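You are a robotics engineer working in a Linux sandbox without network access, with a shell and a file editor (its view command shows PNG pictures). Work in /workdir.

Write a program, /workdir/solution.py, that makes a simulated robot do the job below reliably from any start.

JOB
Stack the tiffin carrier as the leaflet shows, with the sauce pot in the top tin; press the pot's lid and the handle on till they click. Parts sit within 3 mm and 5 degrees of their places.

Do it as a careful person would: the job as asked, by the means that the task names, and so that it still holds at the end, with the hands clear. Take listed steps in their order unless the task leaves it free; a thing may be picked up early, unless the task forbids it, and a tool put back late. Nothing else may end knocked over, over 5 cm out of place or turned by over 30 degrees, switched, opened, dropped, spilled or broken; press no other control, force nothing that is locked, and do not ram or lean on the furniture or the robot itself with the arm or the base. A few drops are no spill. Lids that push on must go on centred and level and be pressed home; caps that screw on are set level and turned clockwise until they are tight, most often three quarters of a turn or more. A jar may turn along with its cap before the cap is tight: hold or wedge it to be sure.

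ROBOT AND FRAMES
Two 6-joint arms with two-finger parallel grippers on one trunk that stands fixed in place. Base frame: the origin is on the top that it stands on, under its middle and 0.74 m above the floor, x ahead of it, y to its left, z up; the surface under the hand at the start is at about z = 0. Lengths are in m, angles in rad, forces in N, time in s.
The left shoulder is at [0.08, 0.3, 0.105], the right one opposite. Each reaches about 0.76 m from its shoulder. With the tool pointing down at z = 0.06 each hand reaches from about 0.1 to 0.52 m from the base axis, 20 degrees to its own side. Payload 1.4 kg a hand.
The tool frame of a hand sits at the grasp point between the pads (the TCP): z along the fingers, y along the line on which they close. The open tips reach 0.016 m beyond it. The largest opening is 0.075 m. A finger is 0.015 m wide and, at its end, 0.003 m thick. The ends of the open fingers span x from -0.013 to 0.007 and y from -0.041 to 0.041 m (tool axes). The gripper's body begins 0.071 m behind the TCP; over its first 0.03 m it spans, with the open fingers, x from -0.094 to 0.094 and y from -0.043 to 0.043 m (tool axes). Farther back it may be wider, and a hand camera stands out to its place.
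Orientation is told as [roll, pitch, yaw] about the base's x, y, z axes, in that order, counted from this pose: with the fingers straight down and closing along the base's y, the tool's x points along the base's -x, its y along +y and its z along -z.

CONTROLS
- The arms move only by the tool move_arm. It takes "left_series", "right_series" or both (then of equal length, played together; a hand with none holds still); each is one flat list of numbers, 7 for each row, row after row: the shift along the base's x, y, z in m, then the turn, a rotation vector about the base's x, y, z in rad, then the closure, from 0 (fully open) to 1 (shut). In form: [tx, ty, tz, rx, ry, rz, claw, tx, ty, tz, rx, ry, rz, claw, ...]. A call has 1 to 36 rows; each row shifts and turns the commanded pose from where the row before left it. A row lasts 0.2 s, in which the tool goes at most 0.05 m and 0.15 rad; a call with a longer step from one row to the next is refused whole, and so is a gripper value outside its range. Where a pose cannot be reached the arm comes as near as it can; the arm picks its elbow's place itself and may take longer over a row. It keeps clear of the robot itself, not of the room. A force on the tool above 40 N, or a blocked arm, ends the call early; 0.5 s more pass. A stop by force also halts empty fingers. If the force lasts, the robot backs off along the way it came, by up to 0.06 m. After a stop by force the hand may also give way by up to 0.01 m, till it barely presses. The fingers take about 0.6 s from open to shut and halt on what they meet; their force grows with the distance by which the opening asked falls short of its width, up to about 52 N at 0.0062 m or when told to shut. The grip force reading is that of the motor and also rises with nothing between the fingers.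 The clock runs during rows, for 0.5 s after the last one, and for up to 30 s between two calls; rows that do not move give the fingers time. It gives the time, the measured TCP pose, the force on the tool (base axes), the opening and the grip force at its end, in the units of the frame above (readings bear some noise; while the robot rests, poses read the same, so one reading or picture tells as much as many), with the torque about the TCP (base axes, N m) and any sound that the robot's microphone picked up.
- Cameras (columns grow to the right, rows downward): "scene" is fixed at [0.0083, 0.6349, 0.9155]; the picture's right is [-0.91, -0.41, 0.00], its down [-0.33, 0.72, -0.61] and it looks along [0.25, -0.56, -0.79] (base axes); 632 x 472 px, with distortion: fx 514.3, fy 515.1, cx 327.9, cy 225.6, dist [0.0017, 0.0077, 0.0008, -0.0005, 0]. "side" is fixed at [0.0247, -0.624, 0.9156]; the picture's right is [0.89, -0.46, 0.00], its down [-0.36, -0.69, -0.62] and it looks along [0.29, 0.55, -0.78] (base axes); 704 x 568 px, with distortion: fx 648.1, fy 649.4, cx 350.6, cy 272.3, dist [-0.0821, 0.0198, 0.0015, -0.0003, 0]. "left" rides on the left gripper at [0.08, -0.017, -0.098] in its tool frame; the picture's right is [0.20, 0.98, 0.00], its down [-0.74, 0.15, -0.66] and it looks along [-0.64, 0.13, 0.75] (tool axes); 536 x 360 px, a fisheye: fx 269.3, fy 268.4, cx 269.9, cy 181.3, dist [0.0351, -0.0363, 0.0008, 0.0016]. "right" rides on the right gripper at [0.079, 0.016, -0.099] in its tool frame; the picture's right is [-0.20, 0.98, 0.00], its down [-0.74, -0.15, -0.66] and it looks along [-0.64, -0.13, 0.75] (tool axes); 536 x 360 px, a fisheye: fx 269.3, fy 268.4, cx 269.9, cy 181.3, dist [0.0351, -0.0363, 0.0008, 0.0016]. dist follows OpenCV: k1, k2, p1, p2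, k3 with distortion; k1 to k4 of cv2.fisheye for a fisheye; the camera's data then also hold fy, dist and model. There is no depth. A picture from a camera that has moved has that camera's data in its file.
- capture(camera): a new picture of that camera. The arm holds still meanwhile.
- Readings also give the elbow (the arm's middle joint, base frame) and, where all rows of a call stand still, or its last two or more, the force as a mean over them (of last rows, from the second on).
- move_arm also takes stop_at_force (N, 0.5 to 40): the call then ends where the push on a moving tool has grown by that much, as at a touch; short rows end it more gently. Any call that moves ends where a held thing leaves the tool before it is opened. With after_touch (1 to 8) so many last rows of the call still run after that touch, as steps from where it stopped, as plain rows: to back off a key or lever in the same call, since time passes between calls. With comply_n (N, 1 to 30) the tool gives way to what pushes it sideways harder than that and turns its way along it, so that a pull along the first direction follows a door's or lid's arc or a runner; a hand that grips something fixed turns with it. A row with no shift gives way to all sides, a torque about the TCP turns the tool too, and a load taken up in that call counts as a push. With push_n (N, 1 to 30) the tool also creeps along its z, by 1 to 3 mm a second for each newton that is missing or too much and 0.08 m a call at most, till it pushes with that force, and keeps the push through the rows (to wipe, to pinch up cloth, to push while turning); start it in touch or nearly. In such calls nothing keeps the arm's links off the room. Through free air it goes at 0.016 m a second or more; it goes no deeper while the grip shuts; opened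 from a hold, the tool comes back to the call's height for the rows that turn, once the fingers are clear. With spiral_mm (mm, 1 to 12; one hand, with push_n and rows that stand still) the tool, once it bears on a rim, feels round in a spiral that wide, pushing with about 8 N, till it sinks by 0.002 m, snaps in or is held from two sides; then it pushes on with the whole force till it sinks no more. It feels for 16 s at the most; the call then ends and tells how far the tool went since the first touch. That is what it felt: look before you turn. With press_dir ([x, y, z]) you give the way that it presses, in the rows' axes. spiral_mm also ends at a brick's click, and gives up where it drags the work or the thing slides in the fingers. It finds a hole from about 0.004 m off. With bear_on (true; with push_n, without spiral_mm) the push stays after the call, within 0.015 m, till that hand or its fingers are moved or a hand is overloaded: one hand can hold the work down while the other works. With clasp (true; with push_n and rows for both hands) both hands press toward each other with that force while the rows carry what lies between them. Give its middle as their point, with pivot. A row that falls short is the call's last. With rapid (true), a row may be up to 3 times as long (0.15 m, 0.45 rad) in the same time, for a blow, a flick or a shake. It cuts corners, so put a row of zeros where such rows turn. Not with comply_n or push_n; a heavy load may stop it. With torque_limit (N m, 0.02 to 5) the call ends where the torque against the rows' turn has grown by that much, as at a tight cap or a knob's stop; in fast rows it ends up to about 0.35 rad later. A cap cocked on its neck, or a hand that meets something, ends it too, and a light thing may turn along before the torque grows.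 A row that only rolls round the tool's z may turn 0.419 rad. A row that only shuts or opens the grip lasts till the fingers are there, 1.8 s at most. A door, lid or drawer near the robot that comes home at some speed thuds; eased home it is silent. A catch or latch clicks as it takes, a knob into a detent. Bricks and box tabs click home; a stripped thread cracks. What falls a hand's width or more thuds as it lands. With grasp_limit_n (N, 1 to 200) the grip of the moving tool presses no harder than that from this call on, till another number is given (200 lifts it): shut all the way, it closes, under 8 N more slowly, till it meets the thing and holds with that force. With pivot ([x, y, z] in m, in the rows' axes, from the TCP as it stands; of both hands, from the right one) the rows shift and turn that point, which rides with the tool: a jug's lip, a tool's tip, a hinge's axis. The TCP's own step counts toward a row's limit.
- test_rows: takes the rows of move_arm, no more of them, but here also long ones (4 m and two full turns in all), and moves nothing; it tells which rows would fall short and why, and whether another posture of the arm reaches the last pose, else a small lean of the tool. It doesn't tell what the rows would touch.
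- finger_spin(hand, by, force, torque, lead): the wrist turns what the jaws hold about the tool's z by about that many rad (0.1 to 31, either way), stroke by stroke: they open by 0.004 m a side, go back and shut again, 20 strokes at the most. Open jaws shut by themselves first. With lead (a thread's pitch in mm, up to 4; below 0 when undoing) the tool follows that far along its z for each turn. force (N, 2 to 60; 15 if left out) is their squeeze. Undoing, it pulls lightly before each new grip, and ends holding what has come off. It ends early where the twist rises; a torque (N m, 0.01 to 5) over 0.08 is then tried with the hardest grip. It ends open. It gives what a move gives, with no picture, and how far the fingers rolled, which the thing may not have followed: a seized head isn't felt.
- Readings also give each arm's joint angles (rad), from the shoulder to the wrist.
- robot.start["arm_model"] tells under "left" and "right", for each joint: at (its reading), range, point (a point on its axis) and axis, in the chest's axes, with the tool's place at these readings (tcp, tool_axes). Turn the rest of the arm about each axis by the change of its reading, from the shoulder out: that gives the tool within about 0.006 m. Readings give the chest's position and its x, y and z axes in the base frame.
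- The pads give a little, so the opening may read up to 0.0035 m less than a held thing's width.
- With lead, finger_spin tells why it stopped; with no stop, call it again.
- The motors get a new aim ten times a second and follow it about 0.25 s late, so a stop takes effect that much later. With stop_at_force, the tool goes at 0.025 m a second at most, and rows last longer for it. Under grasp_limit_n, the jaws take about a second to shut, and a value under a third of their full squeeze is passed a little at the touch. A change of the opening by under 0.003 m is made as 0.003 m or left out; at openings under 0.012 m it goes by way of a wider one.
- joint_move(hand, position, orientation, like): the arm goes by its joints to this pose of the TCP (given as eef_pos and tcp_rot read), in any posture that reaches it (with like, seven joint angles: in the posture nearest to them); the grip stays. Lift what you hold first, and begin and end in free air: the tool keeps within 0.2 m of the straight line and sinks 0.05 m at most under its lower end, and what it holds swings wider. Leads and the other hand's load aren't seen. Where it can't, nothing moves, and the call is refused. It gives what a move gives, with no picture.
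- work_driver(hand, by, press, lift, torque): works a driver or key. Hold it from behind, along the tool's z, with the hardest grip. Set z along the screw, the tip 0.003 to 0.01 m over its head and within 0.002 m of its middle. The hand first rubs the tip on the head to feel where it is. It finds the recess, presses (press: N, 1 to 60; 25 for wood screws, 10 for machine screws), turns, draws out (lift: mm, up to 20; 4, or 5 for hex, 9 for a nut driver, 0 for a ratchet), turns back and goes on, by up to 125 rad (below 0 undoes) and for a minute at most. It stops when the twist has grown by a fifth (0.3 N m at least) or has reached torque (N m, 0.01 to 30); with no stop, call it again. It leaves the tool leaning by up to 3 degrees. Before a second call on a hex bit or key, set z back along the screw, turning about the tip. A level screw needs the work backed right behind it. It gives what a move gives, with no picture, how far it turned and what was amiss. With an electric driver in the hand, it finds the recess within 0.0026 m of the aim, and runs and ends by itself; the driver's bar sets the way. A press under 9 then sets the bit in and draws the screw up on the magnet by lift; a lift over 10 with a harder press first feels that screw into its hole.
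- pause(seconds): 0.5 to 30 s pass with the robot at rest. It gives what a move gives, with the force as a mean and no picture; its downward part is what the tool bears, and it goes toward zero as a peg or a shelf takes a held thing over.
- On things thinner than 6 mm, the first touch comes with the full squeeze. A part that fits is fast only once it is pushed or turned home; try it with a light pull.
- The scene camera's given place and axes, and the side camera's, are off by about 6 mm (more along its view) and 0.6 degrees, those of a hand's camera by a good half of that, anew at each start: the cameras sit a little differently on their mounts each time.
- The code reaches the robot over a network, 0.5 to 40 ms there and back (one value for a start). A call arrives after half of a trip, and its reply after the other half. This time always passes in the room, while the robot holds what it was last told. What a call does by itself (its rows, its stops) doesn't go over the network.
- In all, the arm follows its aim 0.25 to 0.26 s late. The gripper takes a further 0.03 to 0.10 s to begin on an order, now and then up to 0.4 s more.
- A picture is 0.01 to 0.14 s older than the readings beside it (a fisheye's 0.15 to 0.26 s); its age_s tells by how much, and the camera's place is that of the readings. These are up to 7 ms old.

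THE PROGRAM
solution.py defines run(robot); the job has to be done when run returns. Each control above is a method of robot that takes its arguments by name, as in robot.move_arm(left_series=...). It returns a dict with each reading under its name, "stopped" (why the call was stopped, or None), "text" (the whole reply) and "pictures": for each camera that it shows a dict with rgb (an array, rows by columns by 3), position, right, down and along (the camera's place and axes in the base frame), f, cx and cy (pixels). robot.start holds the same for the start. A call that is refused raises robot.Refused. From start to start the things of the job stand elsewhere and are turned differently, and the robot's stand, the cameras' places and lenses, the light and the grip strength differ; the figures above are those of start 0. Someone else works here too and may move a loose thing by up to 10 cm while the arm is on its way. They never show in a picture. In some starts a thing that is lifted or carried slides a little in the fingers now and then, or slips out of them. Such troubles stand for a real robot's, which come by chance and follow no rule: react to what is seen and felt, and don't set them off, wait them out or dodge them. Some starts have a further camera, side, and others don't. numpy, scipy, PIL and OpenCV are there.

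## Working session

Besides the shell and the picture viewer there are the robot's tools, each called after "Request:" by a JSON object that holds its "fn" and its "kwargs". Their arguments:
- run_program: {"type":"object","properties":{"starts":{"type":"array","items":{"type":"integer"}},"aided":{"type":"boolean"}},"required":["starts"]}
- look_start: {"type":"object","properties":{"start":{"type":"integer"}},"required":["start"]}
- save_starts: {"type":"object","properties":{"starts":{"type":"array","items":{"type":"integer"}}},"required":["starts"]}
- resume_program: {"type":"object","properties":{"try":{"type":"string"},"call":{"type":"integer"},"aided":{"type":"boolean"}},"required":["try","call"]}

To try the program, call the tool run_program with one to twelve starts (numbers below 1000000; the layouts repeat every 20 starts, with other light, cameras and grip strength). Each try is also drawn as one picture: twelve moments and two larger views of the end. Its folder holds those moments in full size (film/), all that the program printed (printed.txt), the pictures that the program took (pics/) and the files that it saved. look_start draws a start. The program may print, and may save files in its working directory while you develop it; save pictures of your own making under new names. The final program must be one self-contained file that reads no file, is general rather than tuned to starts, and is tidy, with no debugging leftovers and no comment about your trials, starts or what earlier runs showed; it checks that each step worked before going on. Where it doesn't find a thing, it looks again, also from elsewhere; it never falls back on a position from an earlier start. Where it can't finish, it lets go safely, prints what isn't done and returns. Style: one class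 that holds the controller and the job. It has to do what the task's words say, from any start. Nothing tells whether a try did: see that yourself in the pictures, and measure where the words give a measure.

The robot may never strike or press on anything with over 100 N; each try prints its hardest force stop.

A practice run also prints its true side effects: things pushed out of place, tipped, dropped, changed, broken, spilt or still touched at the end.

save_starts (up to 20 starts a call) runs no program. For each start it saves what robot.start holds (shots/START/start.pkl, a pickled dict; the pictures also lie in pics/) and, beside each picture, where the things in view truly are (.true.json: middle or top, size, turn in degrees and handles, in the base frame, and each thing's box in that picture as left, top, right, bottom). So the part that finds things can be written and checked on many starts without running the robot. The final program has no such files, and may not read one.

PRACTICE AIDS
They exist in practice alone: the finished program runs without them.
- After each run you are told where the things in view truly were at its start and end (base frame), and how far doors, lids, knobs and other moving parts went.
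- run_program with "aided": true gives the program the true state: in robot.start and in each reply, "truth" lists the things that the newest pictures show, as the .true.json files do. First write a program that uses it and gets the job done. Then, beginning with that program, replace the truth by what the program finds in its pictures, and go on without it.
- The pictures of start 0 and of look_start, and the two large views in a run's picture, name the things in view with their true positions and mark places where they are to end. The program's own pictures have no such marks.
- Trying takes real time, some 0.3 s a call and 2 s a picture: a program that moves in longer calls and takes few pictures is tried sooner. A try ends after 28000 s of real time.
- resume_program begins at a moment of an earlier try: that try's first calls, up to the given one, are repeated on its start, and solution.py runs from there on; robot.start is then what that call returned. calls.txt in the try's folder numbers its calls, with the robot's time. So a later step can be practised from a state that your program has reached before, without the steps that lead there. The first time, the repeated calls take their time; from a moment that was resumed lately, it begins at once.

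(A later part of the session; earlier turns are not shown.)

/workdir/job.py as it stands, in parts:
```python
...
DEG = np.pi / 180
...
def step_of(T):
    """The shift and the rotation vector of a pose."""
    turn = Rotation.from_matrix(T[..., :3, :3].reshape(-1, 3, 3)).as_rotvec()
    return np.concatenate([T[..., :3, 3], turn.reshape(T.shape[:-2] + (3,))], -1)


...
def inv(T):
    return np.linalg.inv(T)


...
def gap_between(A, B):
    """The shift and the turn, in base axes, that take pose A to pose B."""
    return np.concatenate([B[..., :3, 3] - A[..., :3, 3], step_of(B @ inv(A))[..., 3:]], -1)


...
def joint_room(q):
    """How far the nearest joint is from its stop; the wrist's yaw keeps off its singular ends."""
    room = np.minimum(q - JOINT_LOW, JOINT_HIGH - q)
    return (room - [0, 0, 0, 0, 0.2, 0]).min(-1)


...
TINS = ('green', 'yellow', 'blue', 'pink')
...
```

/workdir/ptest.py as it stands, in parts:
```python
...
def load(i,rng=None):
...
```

```bash
cd /workdir && cat src/f_look.py src/g_job.py
```

```text
    # ------------------------------------------------------------ looking

    def slack(self, name):
        """How far a part may have moved unnoticed."""
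        if name in self.holder:
            return spread(4, 4, 5, 5)
        if name in self.done:
            return spread(1.5, 1, 1.5, 2)
        return spread(3, 0.2, 0.1, 3) if name == 'frame' else spread(4, 2, 3, 4)

    def look(self, camera, names):
        """Takes a picture and measures these parts in it, the nearest first; gives view and fits."""
        view, fits = self.snap(camera), {}
        eye = self.camera(camera)[:3, 3]
        names = [name for name in names if name in self.value and name != 'leaflet' and camera in SIDE]
        for name in sorted(names, key=lambda n: np.linalg.norm(self.part(n)[:3, 3] - eye) + 0.1 * (n in ('frame', 'handle'))):
            fits[name] = self.track(view, name, self.slack(name))
        return view, fits

    def scan(self, camera, wanted=None):
        """Measures all known parts in a new picture and looks for those that are missing."""
        view, fits = self.look(camera, self.known())
        for name in PROOF:
            lost = fits.get(name) is False or (name == wanted and not fits.get(name))
            if fits.get(name):
                self.misses[name] = 0
            elif name == 'leaflet':
                fits[name] = name in self.value or ('frame' in self.value and self.detect_leaflet(view))
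            elif (lost or name not in self.value) and name not in self.holder and name not in self.done:
                self.misses[name] += lost
                fits[name] = self.detect(view, name)
                if self.misses[name] > 1 and not (name == 'frame' and self.done):
                    self.value.pop(name, None)
        return fits

    def go_and_see(self, hand, spot, sight, distances, elevations, crowd=()):
        """Takes a hand's camera to the best vantage on a spot that it can get to."""
        if self.opening[hand] != OPEN:
            self.set_fingers(hand, OPEN)
        for posture in self.vantages(hand, spot, sight, distances, elevations, crowd)[:3]:
            with contextlib.suppress(Trouble):
                self.travel(hand, posture)
                return
        raise Trouble(f'the {hand} camera finds no vantage')

    def overlook(self, hand, spot, radius, wanted=None):
        """Looks at the ground round a spot from a new side."""
        ring = np.vstack([spot + UP * height + circle(12) * radius * share for share, height in ((0.4, 0.03), (1, 0), (1, 0.05))])
        if wanted in ('frame', 'leaflet'):
            ring = np.vstack([ring, ring + UP * 0.2])
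        last = self.camera(hand)[:3, 3]

        def sight():
            eye = self.camera(hand)[:3, 3]
            return (self.in_sight(hand, ring, wanted).mean() - 0.5 * (np.linalg.norm(eye - last) < 0.07)
                    - 0.7 * np.linalg.norm(eye - spot))

        self.park(OTHER[hand])
        self.go_and_see(hand, ring.mean(0), sight, (0.14 + radius, 0.24 + radius), (35, 62))
        return self.scan(hand, wanted)

    def spot_to_try(self, name):
        """Where to look for a part: where it was, where pictures hinted at it, or anywhere."""
        radius = 0.04 if name in ('pot', 'lid') else 0.08
        if name in self.value:
            return self.part(name)[:3, 3], radius
        if name == 'leaflet':
            return self.part('frame')[:3, 3] + [0.2, 0, 0], 0.22
        middle = self.part('frame')[1, 3] if 'frame' in self.value else 0.05
        taken = [self.part(other)[:3, 3] for other in self.known() if other != 'leaflet']
        hints = np.array([hint for hint in self.hints[name] if abs(hint[1] - middle) < 0.54
                          and all(np.linalg.norm(hint - spot) > 0.06 for spot in taken)])
        if not len(hints):
            return self.random.uniform([0.22, middle - 0.44, 0], [0.5, middle + 0.44, 0]), 0.13
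        close = np.linalg.norm(hints[:, None] - hints, axis=2) < 0.06
        close = close[close.sum(1).argmax()]
        self.hints[name] = list(hints[~close])
        return hints[close].mean(0), radius + 0.01

    def find(self, name, attempts=16):
        """Gets a good look at a part, searching for it if need be."""
        for attempt in range(attempts):
            if attempt % 4 == 2 or not (attempt or self.hints[name] or name in self.value):
                self.scan_from_afar()
                if name == 'leaflet' and name in self.value:
                    return
            spot, radius = self.spot_to_try(name)
            hand = 'left' if spot[1] > 0.15 * (attempt > 0) * (-1) ** attempt else 'right'
            with contextlib.suppress(Trouble):
                if self.overlook(OTHER[hand] if self.held(hand) else hand, spot, radius, name).get(name):
                    return
        raise Trouble(f'the {name} part is not to be found')

    def scan_from_afar(self):
        for hand in SIDE:
            with contextlib.suppress(Trouble):
                self.park(hand)
        for camera in self.lenses:
            if camera not in SIDE:
                self.scan(camera)

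    def survey(self):
        """Draws the arms back and looks for all the parts."""
        for hand in SIDE:
            self.follow(hand, [self.leg(hand, self.posture[hand], PARK, False)], 0.025)
        self.scan_from_afar()
        for hand in SIDE:
            for x, y in ((0.42, 0.33), (0.34, 0.08)):
                with contextlib.suppress(Trouble):
                    self.overlook(hand, np.array([x, y * SIDE[hand], 0]), 0.15)
        if 'frame' not in self.value:
            self.find('frame')
        for hand in SIDE:
            self.tie_to_frame(hand)
        for name in ('leaflet', *STEPS):
            if name not in self.value:
                with contextlib.suppress(Trouble):
                    self.find(name, 5)

    def tie_to_frame(self, hand):
        """Shows the frame to a hand's camera, which calibrates that arm for work at the stack."""
        for _ in range(4):
            if 'frame' not in self.value:
                self.find('frame')
            with contextlib.suppress(Trouble):
                if self.overlook(hand, self.part('frame')[:3, 3], 0.08, 'frame').get('frame'):
                    return

    # ------------------------------------------------------------ taking and letting go

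    def grips(self, hand, name):
        width = STEPS[name]['width'] * MM
        return max(width - 7 * MM, 1.2 * MM) < self.gap(hand) < width + 6 * MM

    def loosen(self, name, cov):
        """From now on a part is believed to ride with nothing."""
        T = self.part(name)
        self.holder.pop(name, None)
        if name in self.done:
            self.done.remove(name)
        self.believe(name, T, cov)

    def check_hold(self, hand):
        """Makes sure that a hand still holds its part."""
        name = self.held(hand)
        if name and not self.grips(hand, name):
            self.loosen(name, spread(25, 5, 6, 25))
            T = self.value[name]
            self.value[name] = shift([*T[:2, 3], BOARD]) @ spin('z', yaw_of(T))
            raise Trouble(f'the {name} part slipped out of the fingers')

    def see_in_hand(self, hand):
        """Measures how the part sits between the fingers; tells whether it was seen."""
        name = self.held(hand)
        view, fits = self.look(hand, [name])
        return bool(fits[name] or self.track(view, name, spread(8, 8, 14, 14)))

    def take(self, name):
        """Picks a part up, looking at it on the way."""
        ease, _, hand, grasp = self.choose_grasp(name, self.part(name))
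        if ease < -0.2:
            raise Trouble(f'no hand gets at the {name} part')
        planned, step = self.part(name), STEPS[name]
        self.park(OTHER[hand])
        self.set_fingers(hand, (step['width'] + TAKING_ROOM) * MM)
        self.travel(hand, self.joints_to(hand, self.backed_off(name, planned @ grasp, 0.045)))
        for by, within in ((0.045, 4 * MM), (0.022, 1.5 * MM)):
            self.creep(hand, self.backed_off(name, self.part(name) @ grasp, by), within)
            fit = self.look(hand, [name])[1][name]
            if not fit or np.linalg.norm((self.part(name) - planned)[:3, 3]) > 0.03:
                raise Trouble(f'the {name} part is not where it was')
        self.creep(hand, self.backed_off(name, self.part(name) @ grasp, 0.022), 1.5 * MM)
        self.creep(hand, self.part(name) @ grasp, 1.2 * MM, 5)
        if np.linalg.norm((self.part(name) @ grasp - self.tool(hand))[:3, 3]) < 6.5 * MM:
            self.set_fingers(hand, 0, grasp_limit_n=step['squeeze'])
        if not self.grips(hand, name):
            self.withdraw(hand, name)
            raise Trouble(f'the fingers missed the {name} part')
        self.believe(name, inv(self.tool(hand)) @ self.part(name), spread(2, 2, 3, 3))
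        self.holder[name] = hand
        if self.at_stack(name):
            self.see_in_hand(hand)
            return
        taken = self.tool(hand)
        self.glide(hand, shift(UP * 0.055) @ taken)
        self.check_hold(hand)
        if not self.see_in_hand(hand):
            self.put_down(hand, taken)
            raise Trouble(f'the {name} part is not seen in the hand')

    def withdraw(self, hand, name):
        """Opens the fingers a little and draws them off a part."""
        self.set_fingers(hand, (STEPS[name]['width'] + LEAVING_ROOM) * MM)
        self.creep(hand, self.backed_off(name, self.tool(hand), 0.024), 4 * MM)

    def release(self, hand):
        name = self.held(hand)
        self.loosen(name, spread(2, 2, 3, 3))
        self.withdraw(hand, name)

    def put_down(self, hand, tool):
        """Lowers the held part onto what is under it, at about this pose of the tool, and lets go."""
        self.creep(hand, shift(UP * 0.008) @ tool, 2 * MM, 4)
        self.touch_down(hand, 9)
        self.release(hand)

    def set_down(self, hand):
        """Lays the held part on a free spot of the board, turned so that it is easy to take again.
        A pot that cannot be held upright there is set on its edge, as nearly upright as can be."""
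        name, draw, count = self.held(hand), self.random, 4000
        skin, grasp = SHAPES[name]['skin'], inv(self.value[name])
        rests = np.array([rest @ turn for rest, _ in self.resting_poses(name) for turn in spin('z', [0, np.pi])])
        if name == 'pot':
            rests = pose(np.arange(-120, 121, 5)[:, None] * DEG * np.append([0, 0, 0], grasp[:3, 1]))
        rests = shift(-placed(rests, skin)[..., 2].min(-1)[:, None] * UP) @ rests
        spots = self.part('frame')[:3, 3] + draw.uniform([-0.12, -0.35, 0], [0.06, 0.35, 0], (count, 3))
        poses = shift(spots) @ spin('z', draw.uniform(0, 2 * np.pi, count)) @ draw.choice(rests, count)
        room = np.min([self.part_distance(other, placed(poses, skin)).min(-1)
                       for other in self.known() if other != name], 0)
        poses = poses[room > (0.06 if name == 'pot' else 0.025)]
        tools = poses @ grasp
        tools = np.array([shift(UP * 0.055) @ tools, self.backed_off(name, tools, 0.024), tools])
        poses = poses[self.ease(hand, name, tools, LEAVING_ROOM) > 0.15]
        if not len(poses):
            raise Trouble(f'there is no spot to set the {name} part down')
        if name == 'pot':
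            poses = poses[tilt_of(poses) < tilt_of(poses).min() + 7 * DEG]
        tool = max(poses[:10], key=lambda T: self.choose_grasp(name, T)[1]) @ grasp
        self.park(OTHER[hand])
        self.travel(hand, self.joints_to(hand, shift(UP * 0.055) @ tool))
        self.put_down(hand, tool)

    # ------------------------------------------------------------ stacking

    def next_part(self):
        return next((name for name in STEPS if name not in self.done), None)

    def at_stack(self, name):
        """Whether a part is in or right over its place."""
        if name not in self.value or 'frame' not in self.value:
            return False
        return np.linalg.norm((self.part(name) - self.part('frame'))[:2, 3]) < 0.035

    def seated(self, name):
        across, upward, tilt = self.off_place(name)
        return (across < (4.5 if 'guides' in SHAPES[name] else 3) * MM and abs(upward) < 3 * MM and tilt < 4.5 * DEG
                and ('click' not in STEPS[name] or name in self.clicked))

    def off_place(self, name, height=0.0):
        """How far a part is from a height over its place: across, upward, and in tilt."""
        T, points = self.part(name), SHAPES[name].get('guides', np.zeros((1, 3)))
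        misses = placed(T, points) - placed(shift(UP * height) @ self.place_of(name), points)
        return np.linalg.norm(misses[..., :2], axis=-1).max(-1).min(), misses[0, :, 2].mean(), tilt_of(T)

    def post_observer(self, hand, name, turn):
        """Sets the free hand's camera where it sees a part go in; gives the cameras to use."""
        observer, way = OTHER[hand], self.way_in(name, self.place_of(name)[turn])
        q = self.joints_to(hand, way @ inv(self.value[name]))

        def sight():
            with self.imagine({hand: q[1]}):
                above = self.share_seen(observer, name) + 0.6 * self.share_seen(observer, STEPS[name]['on'])
            with self.imagine({hand: q[-1]}):
                return above + 0.5 * self.share_seen(observer, name)

        try:
            self.go_and_see(observer, way[2, :3, 3] + 0.02 * UP, sight, (0.17, 0.3), (10, 65),
                            list(self.loaded_balls(hand, q[[0, 1, 3, 5]])))
        except Trouble:
            self.park(observer)
            return [hand]
        return [observer, hand]

    def watch(self, name, cameras, closely=False):
        """Measures a part and the stack with these cameras; closely, the stack has to be in sight."""
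        stack = list(dict.fromkeys(['frame', *self.done[:len(TINS)][-2:], *self.done[-1:]]))
        fits = [self.look(camera, [name] + stack)[1] for camera in cameras]
        sightings = [fit[other] for fit in fits for other in stack]
        if not any(sightings) and (closely or False in sightings):
            raise Trouble('the stack is not where it was')
        out_of_sight = name in self.holder and all(fit[name] is None for fit in fits)
        if not any(fit[name] for fit in fits) and not out_of_sight:
            raise Trouble(f'the {name} part is not seen at the stack')

    def hold_over(self, name, turn, height, within):
        """Brings the held part to a height over its place; False if something is in the way."""
        target = shift(UP * height) @ self.place_of(name)[turn]
        return self.creep(self.holder[name], target @ inv(self.value[name]), within)

    def line_up(self, name, turn, height, cameras, within):
        for attempt in range(8):
            if not self.hold_over(name, turn, height, 0.7 * within):
                raise Trouble(f'the {name} part meets something over the stack')
            self.watch(name, cameras, closely=True)
            across, upward, tilt = self.off_place(name, height)
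            if across < within * (1 + 0.1 * attempt) and abs(upward) < 3 * MM and tilt < 1.5 * DEG:
                return
        raise Trouble(f'the {name} part does not line up')

    def lower(self, name, turn, cameras):
        """Lets a lined-up part down into its place, stage by stage."""
        step = STEPS[name]
        heights = [step['entry'] - 14, *range(step['entry'] - 45, 20, -45), 10] if name in TINS else []
        for height in heights:
            free = self.hold_over(name, turn, height * MM, 2.5 * MM)
            self.doubt('frame', spread(0.5, 0, 0, 0.3))
            self.watch(name, cameras)
            across, upward, tilt = self.off_place(name, height * MM)
            if across > 5 * MM or tilt > 4 * DEG or (upward > 4 * MM and not free):
                raise Trouble(f'the {name} tin sticks on the rods')
        rest = step.get('click', 0) * MM
        self.hold_over(name, turn, rest + MM, 1.5 * MM)
        self.touch_down(self.holder[name], 3)
        self.doubt('frame', spread(0.5, 0, 0, 0.3))
        self.watch(name, cameras)
        across, upward, tilt = self.off_place(name, rest)
        if max(across, upward) > (5 if name in TINS else 3.5) * MM or tilt > 4 * DEG:
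            raise Trouble(f'the {name} part does not go down into its place')

    def lift_off(self, hand, name):
        """Draws the held part up from its place and out from over the stack."""
        places = self.place_of(name)
        turn = np.linalg.norm(gap_between(self.part(name), places), axis=1).argmin()
        for height in np.arange(self.off_place(name)[1] + 0.03, STEPS[name]['hover'] * MM, 0.03):
            self.hold_over(name, turn, height, 3 * MM)
        for T in self.way_in(name, places[turn])[1::-1]:
            self.creep(hand, T @ inv(self.value[name]), 2.5 * MM)

    def put(self, hand, name):
        """Carries the held part to the stack and sets it into its place."""
        step = STEPS[name]
        ease = self.ease_of_placing(hand, name, inv(self.value[name])[None])[:, 0]
        turn = ease.argmax()
        if ease[turn] < -0.15:
            self.set_down(hand)
            return
        cameras = self.post_observer(hand, name, turn)
        gate = self.way_in(name, self.place_of(name)[turn])[0] @ inv(self.value[name])
        self.travel(hand, self.joints_to(hand, gate))
        self.watch(name, cameras)
        self.creep(hand, self.way_in(name, self.place_of(name)[turn])[0] @ inv(self.value[name]), 2.5 * MM)
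        if step['entry'] < step['hover']:
            self.line_up(name, turn, step['hover'] * MM, cameras, 2.5 * MM)
        self.line_up(name, turn, step['entry'] * MM, cameras, 1.2 * MM)
        self.lower(name, turn, cameras)
        if 'click' in step:
            self.press(hand, name)
            self.doubt('frame', spread(2, 0, 0, 1))
            self.doubt(name, spread(2, 3, 3, 3))
            self.watch(name, cameras)
        self.release(hand)
        self.watch(name, cameras)

    def count_in(self, name):
        """From now on a part that sits in its place rides with the frame."""
        T, places = self.part(name), self.place_of(name)
        place = places[np.linalg.norm(gap_between(T, places), axis=1).argmin()]
        between = moved(place, gap_between(place, T) * [0.5, 0.5, 0.3, 0, 0, 0])
        self.believe(name, inv(self.part('frame')) @ between, spread(0.8, 0.8, 0.7, 0.7))
        self.done.append(name)

    def try_to_stack(self, name):
        """Goes on with a part from wherever it is now."""
        fresh = name not in self.holder
        if fresh:
            self.find(name)
            if self.at_stack(name) and self.seated(name):
                return self.count_in(name)
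            if toppled(name, self.part(name)):
                self.find(name)
                self.take(name)
                return self.set_down(self.holder[name])
            self.take(name)
        hand = self.holder[name]
        self.check_hold(hand)
        if self.at_stack(name):
            self.lift_off(hand, name)
        if self.setbacks:
            self.tie_to_frame(OTHER[hand])
            if not self.see_in_hand(hand) or self.setbacks % 3 == 0 and not fresh:
                return self.set_down(hand)
        self.put(hand, name)
        if self.at_stack(name) and self.seated(name):
            self.count_in(name)

    def stack(self, name):
        """Sets one part into its place, beginning again after any trouble."""
        reason = f'the {name} part does not sit right'
        for self.setbacks in range(10):
            try:
                self.try_to_stack(name)
            except Trouble as trouble:
                reason = trouble
            if name in self.done:
                return
        raise Trouble(reason)

    def stand_clear(self, hand):
        """Sets down whatever a hand still holds and draws its arm back."""
        for _ in range(3):
            with contextlib.suppress(Trouble, self.robot.Refused):
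                name = self.held(hand)
                if name and self.at_stack(name):
                    self.lift_off(hand, name)
                if name:
                    self.set_down(hand)
                return self.park(hand)
        print(f'The {hand} arm could not be drawn back.')

    def work(self):
        """Does the job, leaves the hands clear and tells what is not done."""
        try:
            self.survey()
            for name in STEPS:
                self.stack(name)
        except (Trouble, self.robot.Refused) as trouble:
            print(f'Stopped, because {trouble}.')
        for hand in sorted(SIDE, key=lambda hand: -self.tool(hand)[0, 3]):
            self.stand_clear(hand)
        missing = [name for name in STEPS if name not in self.done]
        print('Not in place: ' + ', '.join(missing) + '.' if missing else 'The tiffin carrier is stacked and closed.')


def run(robot):
    TiffinJob(robot).work()
```

```bash
cd /workdir && cat dbg.py x1.py x3.py x4.py rp.py ptest.py lg.sh ed.py; ls runs | tail -5
```

```text
import pickle, time
NAMES={'green':'green tiffin tin','yellow':'yellow tiffin tin','blue':'blue tiffin tin','pink':'pink tiffin tin','pot':'white sauce pot','lid':'red pot lid','cover':'cream tiffin cover','handle':'tiffin handle','frame':'tiffin frame','leaflet':'tiffin carrier leaflet'}
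MID={'pot':13.5,'lid':8,'cover':14,'handle':28.5,'frame':104.5}
class Spy:
    def __init__(s,robot,job): s.r=robot; s.job=job; s.start=robot.start; s.Refused=robot.Refused; s.n=0
    def __getattr__(s,k):
        def call(**kw):
            r=getattr(s.r,k)(**kw); s.n+=1
            for t in r.get('truth') or []: s.job.truth[t['name']]=dict(t,at=s.n)
            extra={a:b for a,b in r.items() if not a.startswith(('left_','right_','chest','text','truth','pictures','time')) and b is not None and 'joints allow' not in a and a!='taken'}
            if extra: s.job.log('   !',k,extra)
            return r
        return call
class Dbg(TiffinJob):
    def __init__(s,robot):
        s.truth={}; s.f=open('log.txt','w'); s.k=0; s.t0=time.time(); s.views=[]
        super().__init__(Spy(robot,s)); pickle.dump(robot.start,open('start.pkl','wb'))
    def log(s,*a):
        print('[%d|%.0f]'%(s.robot.n,time.time()-s.t0),*a,file=s.f,flush=True)
    def err(s,n):
        t=s.truth.get(NAMES[n])
        if not t or n not in s.value: return ''
        T=s.part(n); c=placed(T,np.array([[96.5,0,128] if n=='leaflet' else [0,0,MID.get(n,22.5)]])*MM)[0]
        e=((c-t['centre'])*1e3).round(1); y=(yaw_of(T)/DEG-t['yaw']+90+(90 if n=='leaflet' else 0))%180-90
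        return 'e%s%s t%.0f/%d%s'%(e,' y%.1f'%y if 'turn' in SHAPES[n] else '',tilt_of(T)/DEG,t['tilt'],'' if t['at']==s.robot.n else ' (old)')
    def true(s,n):
        t=s.truth.get(NAMES[n]); return t and (t['centre'],t['yaw'],t['tilt'],t.get('foot_top_z'))
    def flush(s):
        if s.views:
            view,k,marks=s.views.pop(); S=2
            im=cv2.resize(view['rgb'],None,fx=S,fy=S,interpolation=cv2.INTER_CUBIC)
            for n,uv in marks.items():
                for u in uv:
                    x,y=((u+.5)*S).astype(int); im[max(y-1,0):y+1,max(x-1,0):x+1]=(0,255,0) if n!='green' else (255,0,255)
            cv2.imwrite('o%03d.jpg'%k,im[...,::-1])
    def mark(s,view,n):
        if n in s.value and s.views:
            T=inv(s.camera(view['camera']))@s.part(n); s.views[-1][2][n]=s.samples(view,n,T)['uv']
    def snap(s,cam):
        s.flush(); v=super().snap(cam); s.k+=1; s.views.append((v,s.k,{})); s.log('PIC',s.k,cam)
        pickle.dump(dict(cam=cam,png=cv2.imencode('.png',v['rgb'])[1],pic={k:x for k,x in v.items() if k not in('rgb','channels','maps','chroma','slopes')},truth=s.truth,
            state={k:getattr(s,k) for k in ('value','index','cov','holder','posture','opening','done')},call=s.robot.n,reading={k:x for k,x in s.reading.items() if k not in ('pictures','truth')}),open('s%03d.pkl'%s.k,'wb'))
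        return v
    def track(s,view,n,*a,**k):
        f=super().track(view,n,*a,**k)
        if f is not None: s.mark(view,n); s.log('    ',n,'sup %.2f sh %.2f sur %.0f'%(f['support'],f['share'],f['surprise']) if f else 'FAIL',s.err(n))
        return f
    def adopt(s,view,n,f):
        super().adopt(view,n,f); s.mark(view,n); s.log('     NEW',n,'sup %.2f sh %.2f'%(f['support'],f['share']),s.err(n))
    def find(s,n,*a,**k): s.log('FIND',n); return super().find(n,*a,**k)
    def route(s,h,g,l):
        t=time.process_time(); r=super().route(h,g,l); s.log('route',h,len(r),'%.1fs'%(time.process_time()-t)); return r
    def force(s,h): return np.round(s.reading[h+'_force'],1)
def mm(step): return np.concatenate([step[:3]/MM,step[3:]/DEG]).round(1)
class X(Dbg):
    def off_place(s,n,h=0.):
        r=super().off_place(n,h); t=s.true(n); s.log('  off %s h%.0f: %.1f %.1f t%.1f'%(n,h/MM,r[0]/MM,r[1]/MM,r[2]/DEG),*[s.force(x) for x in s.holder.values()],t and t[:3],s.true('frame')[:2]); return r
    def choose_grasp(s,n,p):
        r=super().choose_grasp(n,p); s.log('GRASP',n,r[2],'take %.2f both %.2f'%r[:2],'lean %.0f'%(np.arccos(-r[3][2,2])/DEG)); return r
    def set_fingers(s,h,o,**k):
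        super().set_fingers(h,o,**k)
        if o==0: s.log('  GAP %.4f force %.0f'%(s.gap(h),s.reading[h+'_finger_force']),s.force(h))
    def creep(s,h,t,w,*a,**k):
        n=s.robot.n; r=super().creep(h,t,w,*a,**k); s.log('  creep' if r else 'BLOCKED',s.robot.n-n,mm(gap_between(s.tool(h),t)),s.force(h)); return r
    def follow(s,h,l,p,**k):
        r=super().follow(h,l,p,**k)
        if getattr(s,'pressing',0): s.log('  push',s.wrench(h).round(1),(s.tool(h)[:3,3]/MM).round(1),l[0][-1].round(2),s.clicked)
        return r
    def press(s,h,p):
        s.pressing=1; r=super().press(h,p); s.pressing=0; s.log('PRESS',s.clicked); return r
    def post_observer(s,*a):
        r=super().post_observer(*a); s.log('OBS',r); return r
    def set_down(s,h): s.log('SETDOWN'); return super().set_down(h)
    def count_in(s,n): s.log('DONE',n,s.true(n)); return super().count_in(n)
    def try_to_stack(s,n):
        try: return super().try_to_stack(n)
        except Trouble as e: s.log('TROUBLE',e); raise
def run(robot):
    J=X(robot)
    try: J.work()
    finally:
        J.flush(); print(*[l.strip()[:90] for l in open('log.txt') if 'TROUBLE' in l or 'heard' in l or 'SETDOWN' in l][:14],sep='\n'); print(J.robot.n,'calls')
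def run(robot):
    s=pickle.load(open(RESUME,'rb')); st=pickle.load(open(RESUME.rsplit('/',1)[0]+'/start.pkl','rb'))
    now=robot.start; robot.start=st
    J=X(robot); J.reading=s['reading']
    for a,b in s['state'].items(): setattr(J,a,b)
    J.truth=s['truth']; J.robot.n=s['call']; J.clicked=set(J.done)
    try:
        for name in STEPS:
            if name not in J.done: J.stack(name)
            if name==UNTIL: break
        for h in SIDE: J.stand_clear(h)
    except Trouble as e: print('GAVE UP',e)
    finally:
        J.flush(); print(*[l.strip()[:90] for l in open('log.txt') if 'TROUBLE' in l or 'heard' in l or 'SETDOWN' in l][:14],sep='\n'); print(J.robot.n,'calls')
RESUME='/workdir/runs/016_start309/s111.pkl'; UNTIL='pot'
import sys,pickle,types,glob,time,os
from job import *
import job
from otest import NAMES,MID,grid
_st={}
def load(run,k,fresh=False):
    if run not in _st: _st.clear(); _st[run]=pickle.load(open(run+'/start.pkl','rb'))
    s=pickle.load(open('%s/s%03d.pkl'%(run,k),'rb')); J=TiffinJob(types.SimpleNamespace(start=_st[run]))
    for a,b in s['state'].items():
        if not fresh or a in('posture','opening'): setattr(J,a,b)
    J.reading=s['reading']; J.truth=s['truth']
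    return J,J.prepare(s['cam'],dict(s['pic'],rgb=cv2.imdecode(s['png'],1)))
def wrong(J,view,n,fit):
    t=J.truth.get(NAMES[n]); T=J.camera(view['camera'])@fit['pose']
    c=placed(T,np.array([[96.5,0,128] if n=='leaflet' else [0,0,MID.get(n,22.5)]])*MM)[0]
    e=np.linalg.norm(c-t['centre']); y=abs((yaw_of(T)/DEG-t['yaw']+90+(90 if n=='leaflet' else 0))%180-90)*('turn' in SHAPES[n])
    return e,y,abs(tilt_of(T)/DEG-t['tilt'])
def show(J,view,n,T,S=380,label=''):
    seen=J.samples(view,n,T); uv=seen['uv']
    m=J.match(view,seen,1.5); ok=(np.abs(m[0])<1)&(m[1]>0.014)&m[2]
    c=(uv.min(0)+uv.max(0))/2; r=np.ptp(uv,axis=0).max()/2*1.2+4; k=S/2/r
    im=cv2.warpAffine(view['rgb'],np.array([[k,0,S/2-k*c[0]],[0,k,S/2-k*c[1]]]),(S,S),flags=cv2.INTER_CUBIC)
    im=(255*(im/255.)**.75).astype(np.uint8)
    for u,o in zip((uv-c)*k+S/2,ok): cv2.circle(im,tuple(int(a) for a in u),1,(0,255,0) if o else (255,0,0),-1)
    cv2.putText(im,label,(2,12),0,.42,(255,255,0),1); return im
import sys,pickle,types,json,time,glob
from job import *
from otest import NAMES,MID
def load(i,rng=None):
    st=pickle.load(open('shots/%d/start.pkl'%i,'rb')); J=TiffinJob(types.SimpleNamespace(start=st))
    tr={}
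    for f in glob.glob('shots/%d/pics/*.true.json'%i):
        d=json.load(open(f)); d=d['things'] if isinstance(d,dict) else d
        for t in d: tr[t['name']]=t
    for n,full in NAMES.items():
        t=tr[full]; c=np.array(t['centre'],float); yaw=t['yaw']*DEG
        if n=='leaflet': T=shift(c)@spin('z',yaw+np.pi/2)@shift(-np.array([96.5,0,128])*MM)
        elif n=='handle' and t['tilt']>50:
            T=shift(c)@spin('z',yaw)@spin('x',(95 if rng is None or rng.random()<.5 else -95)*DEG)@shift([0,0,-.0285])
        else: T=shift(c)@spin('z',yaw)@shift([0,0,-MID.get(n,22.5)*MM])
        J.believe(n,T,spread(1,1,1,1))
    J.posture={h:PARK.copy() for h in SIDE}
    return J
def desc(J,n,g):
    T=J.part(n)@g; lean=np.arccos(-g[2,2])/DEG
    return 'lean%2.0f'%lean
if __name__=='__main__':
    rng=np.random.default_rng(int(sys.argv[1]))
    for i in range(20):
        J=load(i,rng); out=[]; t0=time.time()
        for n in STEPS:
            e0,e,h,g=J.choose_grasp(n,J.part(n)); out.append('%s%5.2f %s'%(h[0].upper(),e,desc(J,n,g)[4:])+(' (%.2f)'%e0 if e<=0 else ''))
            J.value[n]=J.place_of(n)[0]
        print('%2d'%i,'|'.join(out),'%.0fs'%(time.time()-t0))
#!/bin/bash
# lg.sh run from to [part]: compact log between two call numbers
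awk -v a=$2 -v b=$3 '{n=$0; sub(/^\[/,"",n); sub(/\|.*/,"",n); if(n+0>=a && n+0<=b) print}' runs/$1/log.txt | grep -E " ${4:-xxx} |PIC|FIND|TROUBLE|SETDOWN|GRASP|GAP|BLOCK|DONE|OBS|! move|off |${5:-xxxx}" | sed -E 's/\|[0-9]*\]/]/; s/  +/ /g' | cut -c1-${W:-150} | awk '{printf "%s%s", $0, (/PIC/? " " : "\n")}'
def sub(f,a,b):
    f='src/'+f+'.py'; s=open(f).read(); assert s.count(a)==1,(f,a,s.count(a)); open(f,'w').write(s.replace(a,b))
def between(f,a,b,new):
    f='src/'+f+'.py'; s=open(f).read(); i=s.index(a); j=s.index(b,i) if b else len(s); open(f,'w').write(s[:i]+new+s[j:])
024_start333
024_start334
024_start335
024_start336
024_start337
```

```bash
cd /workdir && export OMP_NUM_THREADS=1 && ls runs | tr '\n' ' ' && cat > gb.py <<'E'
import pickle,glob,sys
from job import *
for run in sorted(glob.glob('runs/02[1-4]*')):
    first={}; out=[]
    prev=None
    for f in sorted(glob.glob(run+'/s[0-9]*.pkl')):
        s=pickle.load(open(f,'rb'))['state']
        h=s['holder']
        for n in list(first):
            if n not in h: 
                g0,g1,g2,hand,qs=first.pop(n)
                if n in TINS:
                    a=step_of(inv(g0)@g1 if g1 is not None else np.eye(4)); 
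                    d1=gap_between(g0,g1); d2=gap_between(g0,g2)
                    print(run[5:],n[:4],hand[0],'lean %.0f'%(np.arccos(-inv(g0)[2,2])/DEG),'first',(d1[3:]/DEG).round(0),'last',(d2[3:]/DEG).round(0),'room %.2f'%min(qs))
        for n,hand in h.items():
            if n not in first: first[n]=[s['value'][n],None,s['value'][n],hand,[]]
            else:
                if first[n][1] is None: first[n][1]=s['value'][n]
                first[n][2]=s['value'][n]
            first[n][4].append(joint_room(s['posture'][hand]))
E
python gb.py
```

```text
015_start203 015_start205 015_start207 015_start216 016_start301 016_start302 016_start304 016_start305 016_start306 016_start308 016_start309 016_start310 017_start306 018_start306 019_start306 020_start306 021_start309 022_start309 023_start301 024_start320 024_start331 024_start332 024_start333 024_start334 024_start335 024_start336 024_start337 024_start320 gree r lean 33 first [2. 0. 3.] last [ 2. -0.  3.] room 0.32
024_start320 yell r lean 33 first [1. 0. 2.] last [ 0. -0.  2.] room 0.34
024_start320 blue r lean 30 first [ 1. -0.  5.] last [ 1. -0.  5.] room 0.06
024_start320 pink l lean 30 first [-1. -0. -5.] last [-2. -6. -6.] room -0.01
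024_start320 pink l lean 30 first [-1. -0. -1.] last [-1. -0. -0.] room 0.18
024_start331 gree r lean 36 first [-1. -2. -1.] last [-1. -2. -1.] room 0.13
024_start331 yell r lean 36 first [0. 0. 2.] last [-0.  0.  2.] room 0.34
024_start331 blue l lean 37 first [-1. -0. -3.] last [-1. -0. -3.] room 0.37
024_start331 pink l lean 27 first [-0. -0. -3.] last [-0.  0. -3.] room 0.17
024_start332 gree r lean 36 first [ 1. -1.  4.] last [ 1. -1.  5.] room 0.22Traceback (most recent call last):
  File "/workdir/gb.py", line 14, in <module>
    d1=gap_between(g0,g1); d2=gap_between(g0,g2)
  File "/workdir/job.py", line 72, in gap_between
    return np.concatenate([B[..., :3, 3] - A[..., :3, 3], step_of(B @ inv(A))[..., 3:]], -1)
                           ~^^^^^^^^^^^^
TypeError: 'NoneType' object is not subscriptable
```

```bash
cd /workdir && export OMP_NUM_THREADS=1 && sed -i 's/if n in TINS:/if n in TINS and g1 is not None:/; s/runs\/02\[1-4\]\*/runs\/0[12][3456]*/' gb.py && python gb.py | cut -c5- | sed -E 's/  +/ /g; s/start//; s/\.( |\])/\1/g' | awk '{printf "%s%s",$0,(NR%2?" | ":"\n")}'
```

```text
203 gree r lean 42 first [ 1 -0 2] last [ 1 -1 2] room 0.13 | 203 yell r lean 42 first [ 3 -0 3] last [ 3 -1 4] room 0.21
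203 blue l lean 30 first [-1 -0 -1] last [-1 -0 -1] room 0.16 | 203 pink l lean 30 first [-4 0 -4] last [-3 -0 -4] room 0.16
205 gree r lean 34 first [ 1 -0 3] last [ 1 -0 3] room 0.15 | 205 yell l lean 33 first [-1 0 -3] last [-1 -0 -2] room 0.13
205 blue r lean 33 first [ 2 -0 2] last [ 2 -0 3] room 0.14 | 205 pink l lean 36 first [-1 -1 -3] last [-1 -1 -3] room 0.14
207 gree r lean 42 first [ 2 -0 3] last [ 3 -3 4] room 0.10 | 207 yell l lean 30 first [-1 -0 -4] last [-1 -1 -4] room 0.11
207 blue l lean 33 first [-2 0 -3] last [-2 0 -3] room 0.30 | 207 pink l lean 27 first [-1 -0 -0] last [-1 -1 -0] room 0.18
216 gree r lean 36 first [-0 -0 1] last [-0 -0 2] room 0.39 | 216 yell l lean 33 first [-2 -0 -3] last [-1 -0 -3] room 0.17
216 blue r lean 36 first [ 1 -0 3] last [ 1 -0 3] room 0.29 | 216 pink l lean 33 first [-1 -0 -3] last [-2 -0 -3] room 0.22
301 gree r lean 42 first [ 3 -0 3] last [ 3 -0 3] room 0.21 | 301 yell l lean 33 first [-3 -0 -7] last [-3 -0 -6] room 0.14
301 blue l lean 33 first [-1 -0 -5] last [-1 -1 -5] room 0.12 | 301 pink l lean 33 first [-1 0 -1] last [-1 0 -1] room 0.18
302 gree r lean 33 first [ 1 -0 4] last [ 1 -1 5] room 0.18 | 302 yell r lean 33 first [-0 -0 2] last [-0 -0 1] room 0.24
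302 blue r lean 36 first [2 0 3] last [1 0 3] room 0.26 | 302 pink l lean 36 first [-1 0 -0] last [-1 -0 -0] room 0.24
304 gree r lean 42 first [ 2 -0 2] last [ 4 -1 7] room 0.12 | 304 yell l lean 39 first [-2 -0 -2] last [-1 -1 -2] room 0.12
304 blue l lean 33 first [-1 0 -3] last [-1 0 -3] room 0.28 | 304 pink l lean 30 first [-0 0 -2] last [ 0 0 -1] room 0.16
305 gree r lean 33 first [ 2 -0 3] last [ 1 -4 2] room -0.03 | 305 yell l lean 33 first [-1 0 -3] last [-1 -0 -3] room 0.13
305 blue r lean 33 first [ 0 -1 3] last [ 1 -2 5] room 0.10 | 305 pink l lean 36 first [-0 -1 -3] last [-0 -1 -3] room 0.14
306 gree r lean 42 first [ 1 -0 3] last [ 0 -0 3] room 0.19 | 306 yell l lean 28 first [ 0 -1 -4] last [ 0 -1 -4] room 0.13
306 blue l lean 45 first [-2 -0 -1] last [-2 -0 -0] room 0.57 | 306 pink l lean 24 first [-1 0 -2] last [-1 -0 -2] room 0.17
308 gree r lean 36 first [ 3 -0 3] last [ 3 -0 3] room 0.33 | 308 yell r lean 42 first [ 3 -0 3] last [ 3 -0 3] room 0.58
308 blue r lean 30 first [ 1 -0 1] last [ 1 -0 1] room 0.16 | 308 pink l lean 30 first [-1 -0 -4] last [-1 -0 -4] room 0.13
309 gree r lean 33 first [ 2 -1 6] last [ 2 -1 6] room 0.15 | 309 yell r lean 45 first [ 2 -2 4] last [ 1 -2 4] room 0.42
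309 blue r lean 33 first [ 0 -0 2] last [-0 -0 1] room 0.21 | 309 pink l lean 36 first [-2 -0 -4] last [-2 -1 -6] room 0.13
310 gree r lean 39 first [ 3 -0 2] last [ 3 -0 3] room 0.28 | 310 yell l lean 30 first [-1 0 -3] last [-1 -0 -3] room 0.16
310 blue l lean 33 first [-2 0 -2] last [-2 -0 -2] room 0.30 | 310 pink l lean 33 first [ 1 0 -0] last [ 0 0 -0] room 0.17
320 gree r lean 33 first [2 0 3] last [ 2 -0 3] room 0.32 | 320 yell r lean 33 first [1 0 2] last [ 0 -0 2] room 0.34
320 blue r lean 30 first [ 1 -0 5] last [ 1 -0 5] room 0.06 | 320 pink l lean 30 first [-1 -0 -5] last [-2 -6 -6] room -0.01
320 pink l lean 30 first [-1 -0 -1] last [-1 -0 -0] room 0.18 | 331 gree r lean 36 first [-1 -2 -1] last [-1 -2 -1] room 0.13
331 yell r lean 36 first [0 0 2] last [-0 0 2] room 0.34 | 331 blue l lean 37 first [-1 -0 -3] last [-1 -0 -3] room 0.37
331 pink l lean 27 first [-0 -0 -3] last [-0 0 -3] room 0.17 | 332 gree r lean 36 first [ 1 -1 4] last [ 1 -1 5] room 0.22
332 yell l lean 39 first [-1 -0 -1] last [-1 -1 -1] room 0.39 | 332 blue r lean 36 first [ 2 -0 3] last [ 2 -1 6] room 0.17
332 pink l lean 30 first [-1 -0 -3] last [-1 -0 -3] room 0.15 | 333 gree r lean 36 first [ 1 -0 3] last [ 1 -1 3] room 0.28
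333 yell l lean 31 first [-0 -1 -4] last [-0 -1 -4] room 0.14 | 333 blue l lean 36 first [-2 -0 -2] last [-1 -0 -1] room 0.41
333 pink l lean 30 first [-2 0 -3] last [-2 0 -3] room 0.20 | 334 gree r lean 39 first [ 1 -1 1] last [ 2 -1 2] room 0.42
334 yell l lean 33 first [-1 -0 -3] last [-1 1 -1] room 0.10 | 334 blue l lean 36 first [-2 -1 -2] last [-1 -1 -2] room 0.35
334 pink l lean 33 first [-2 -0 -3] last [-2 -0 -3] room 0.22 | 335 gree r lean 45 first [ 3 -1 3] last [ 3 -1 3] room 0.61
335 yell l lean 30 first [-0 -1 -4] last [-2 -3 -8] room 0.05 | 335 blue r lean 33 first [-0 0 1] last [0 0 2] room 0.30
335 pink l lean 30 first [-2 -0 -5] last [-2 -0 -5] room 0.18 | 337 gree r lean 33 first [2 0 2] last [ 0 -3 0] room 0.15
337 yell l lean 33 first [ 0 -1 1] last [ 1 -1 1] room 0.22 | 337 blue l lean 33 first [-1 0 -4] last [-1 -1 -3] room 0.16
337 pink l lean 33 first [-2 -0 -4] last [-2 -0 -4] room 0.23 | 
```

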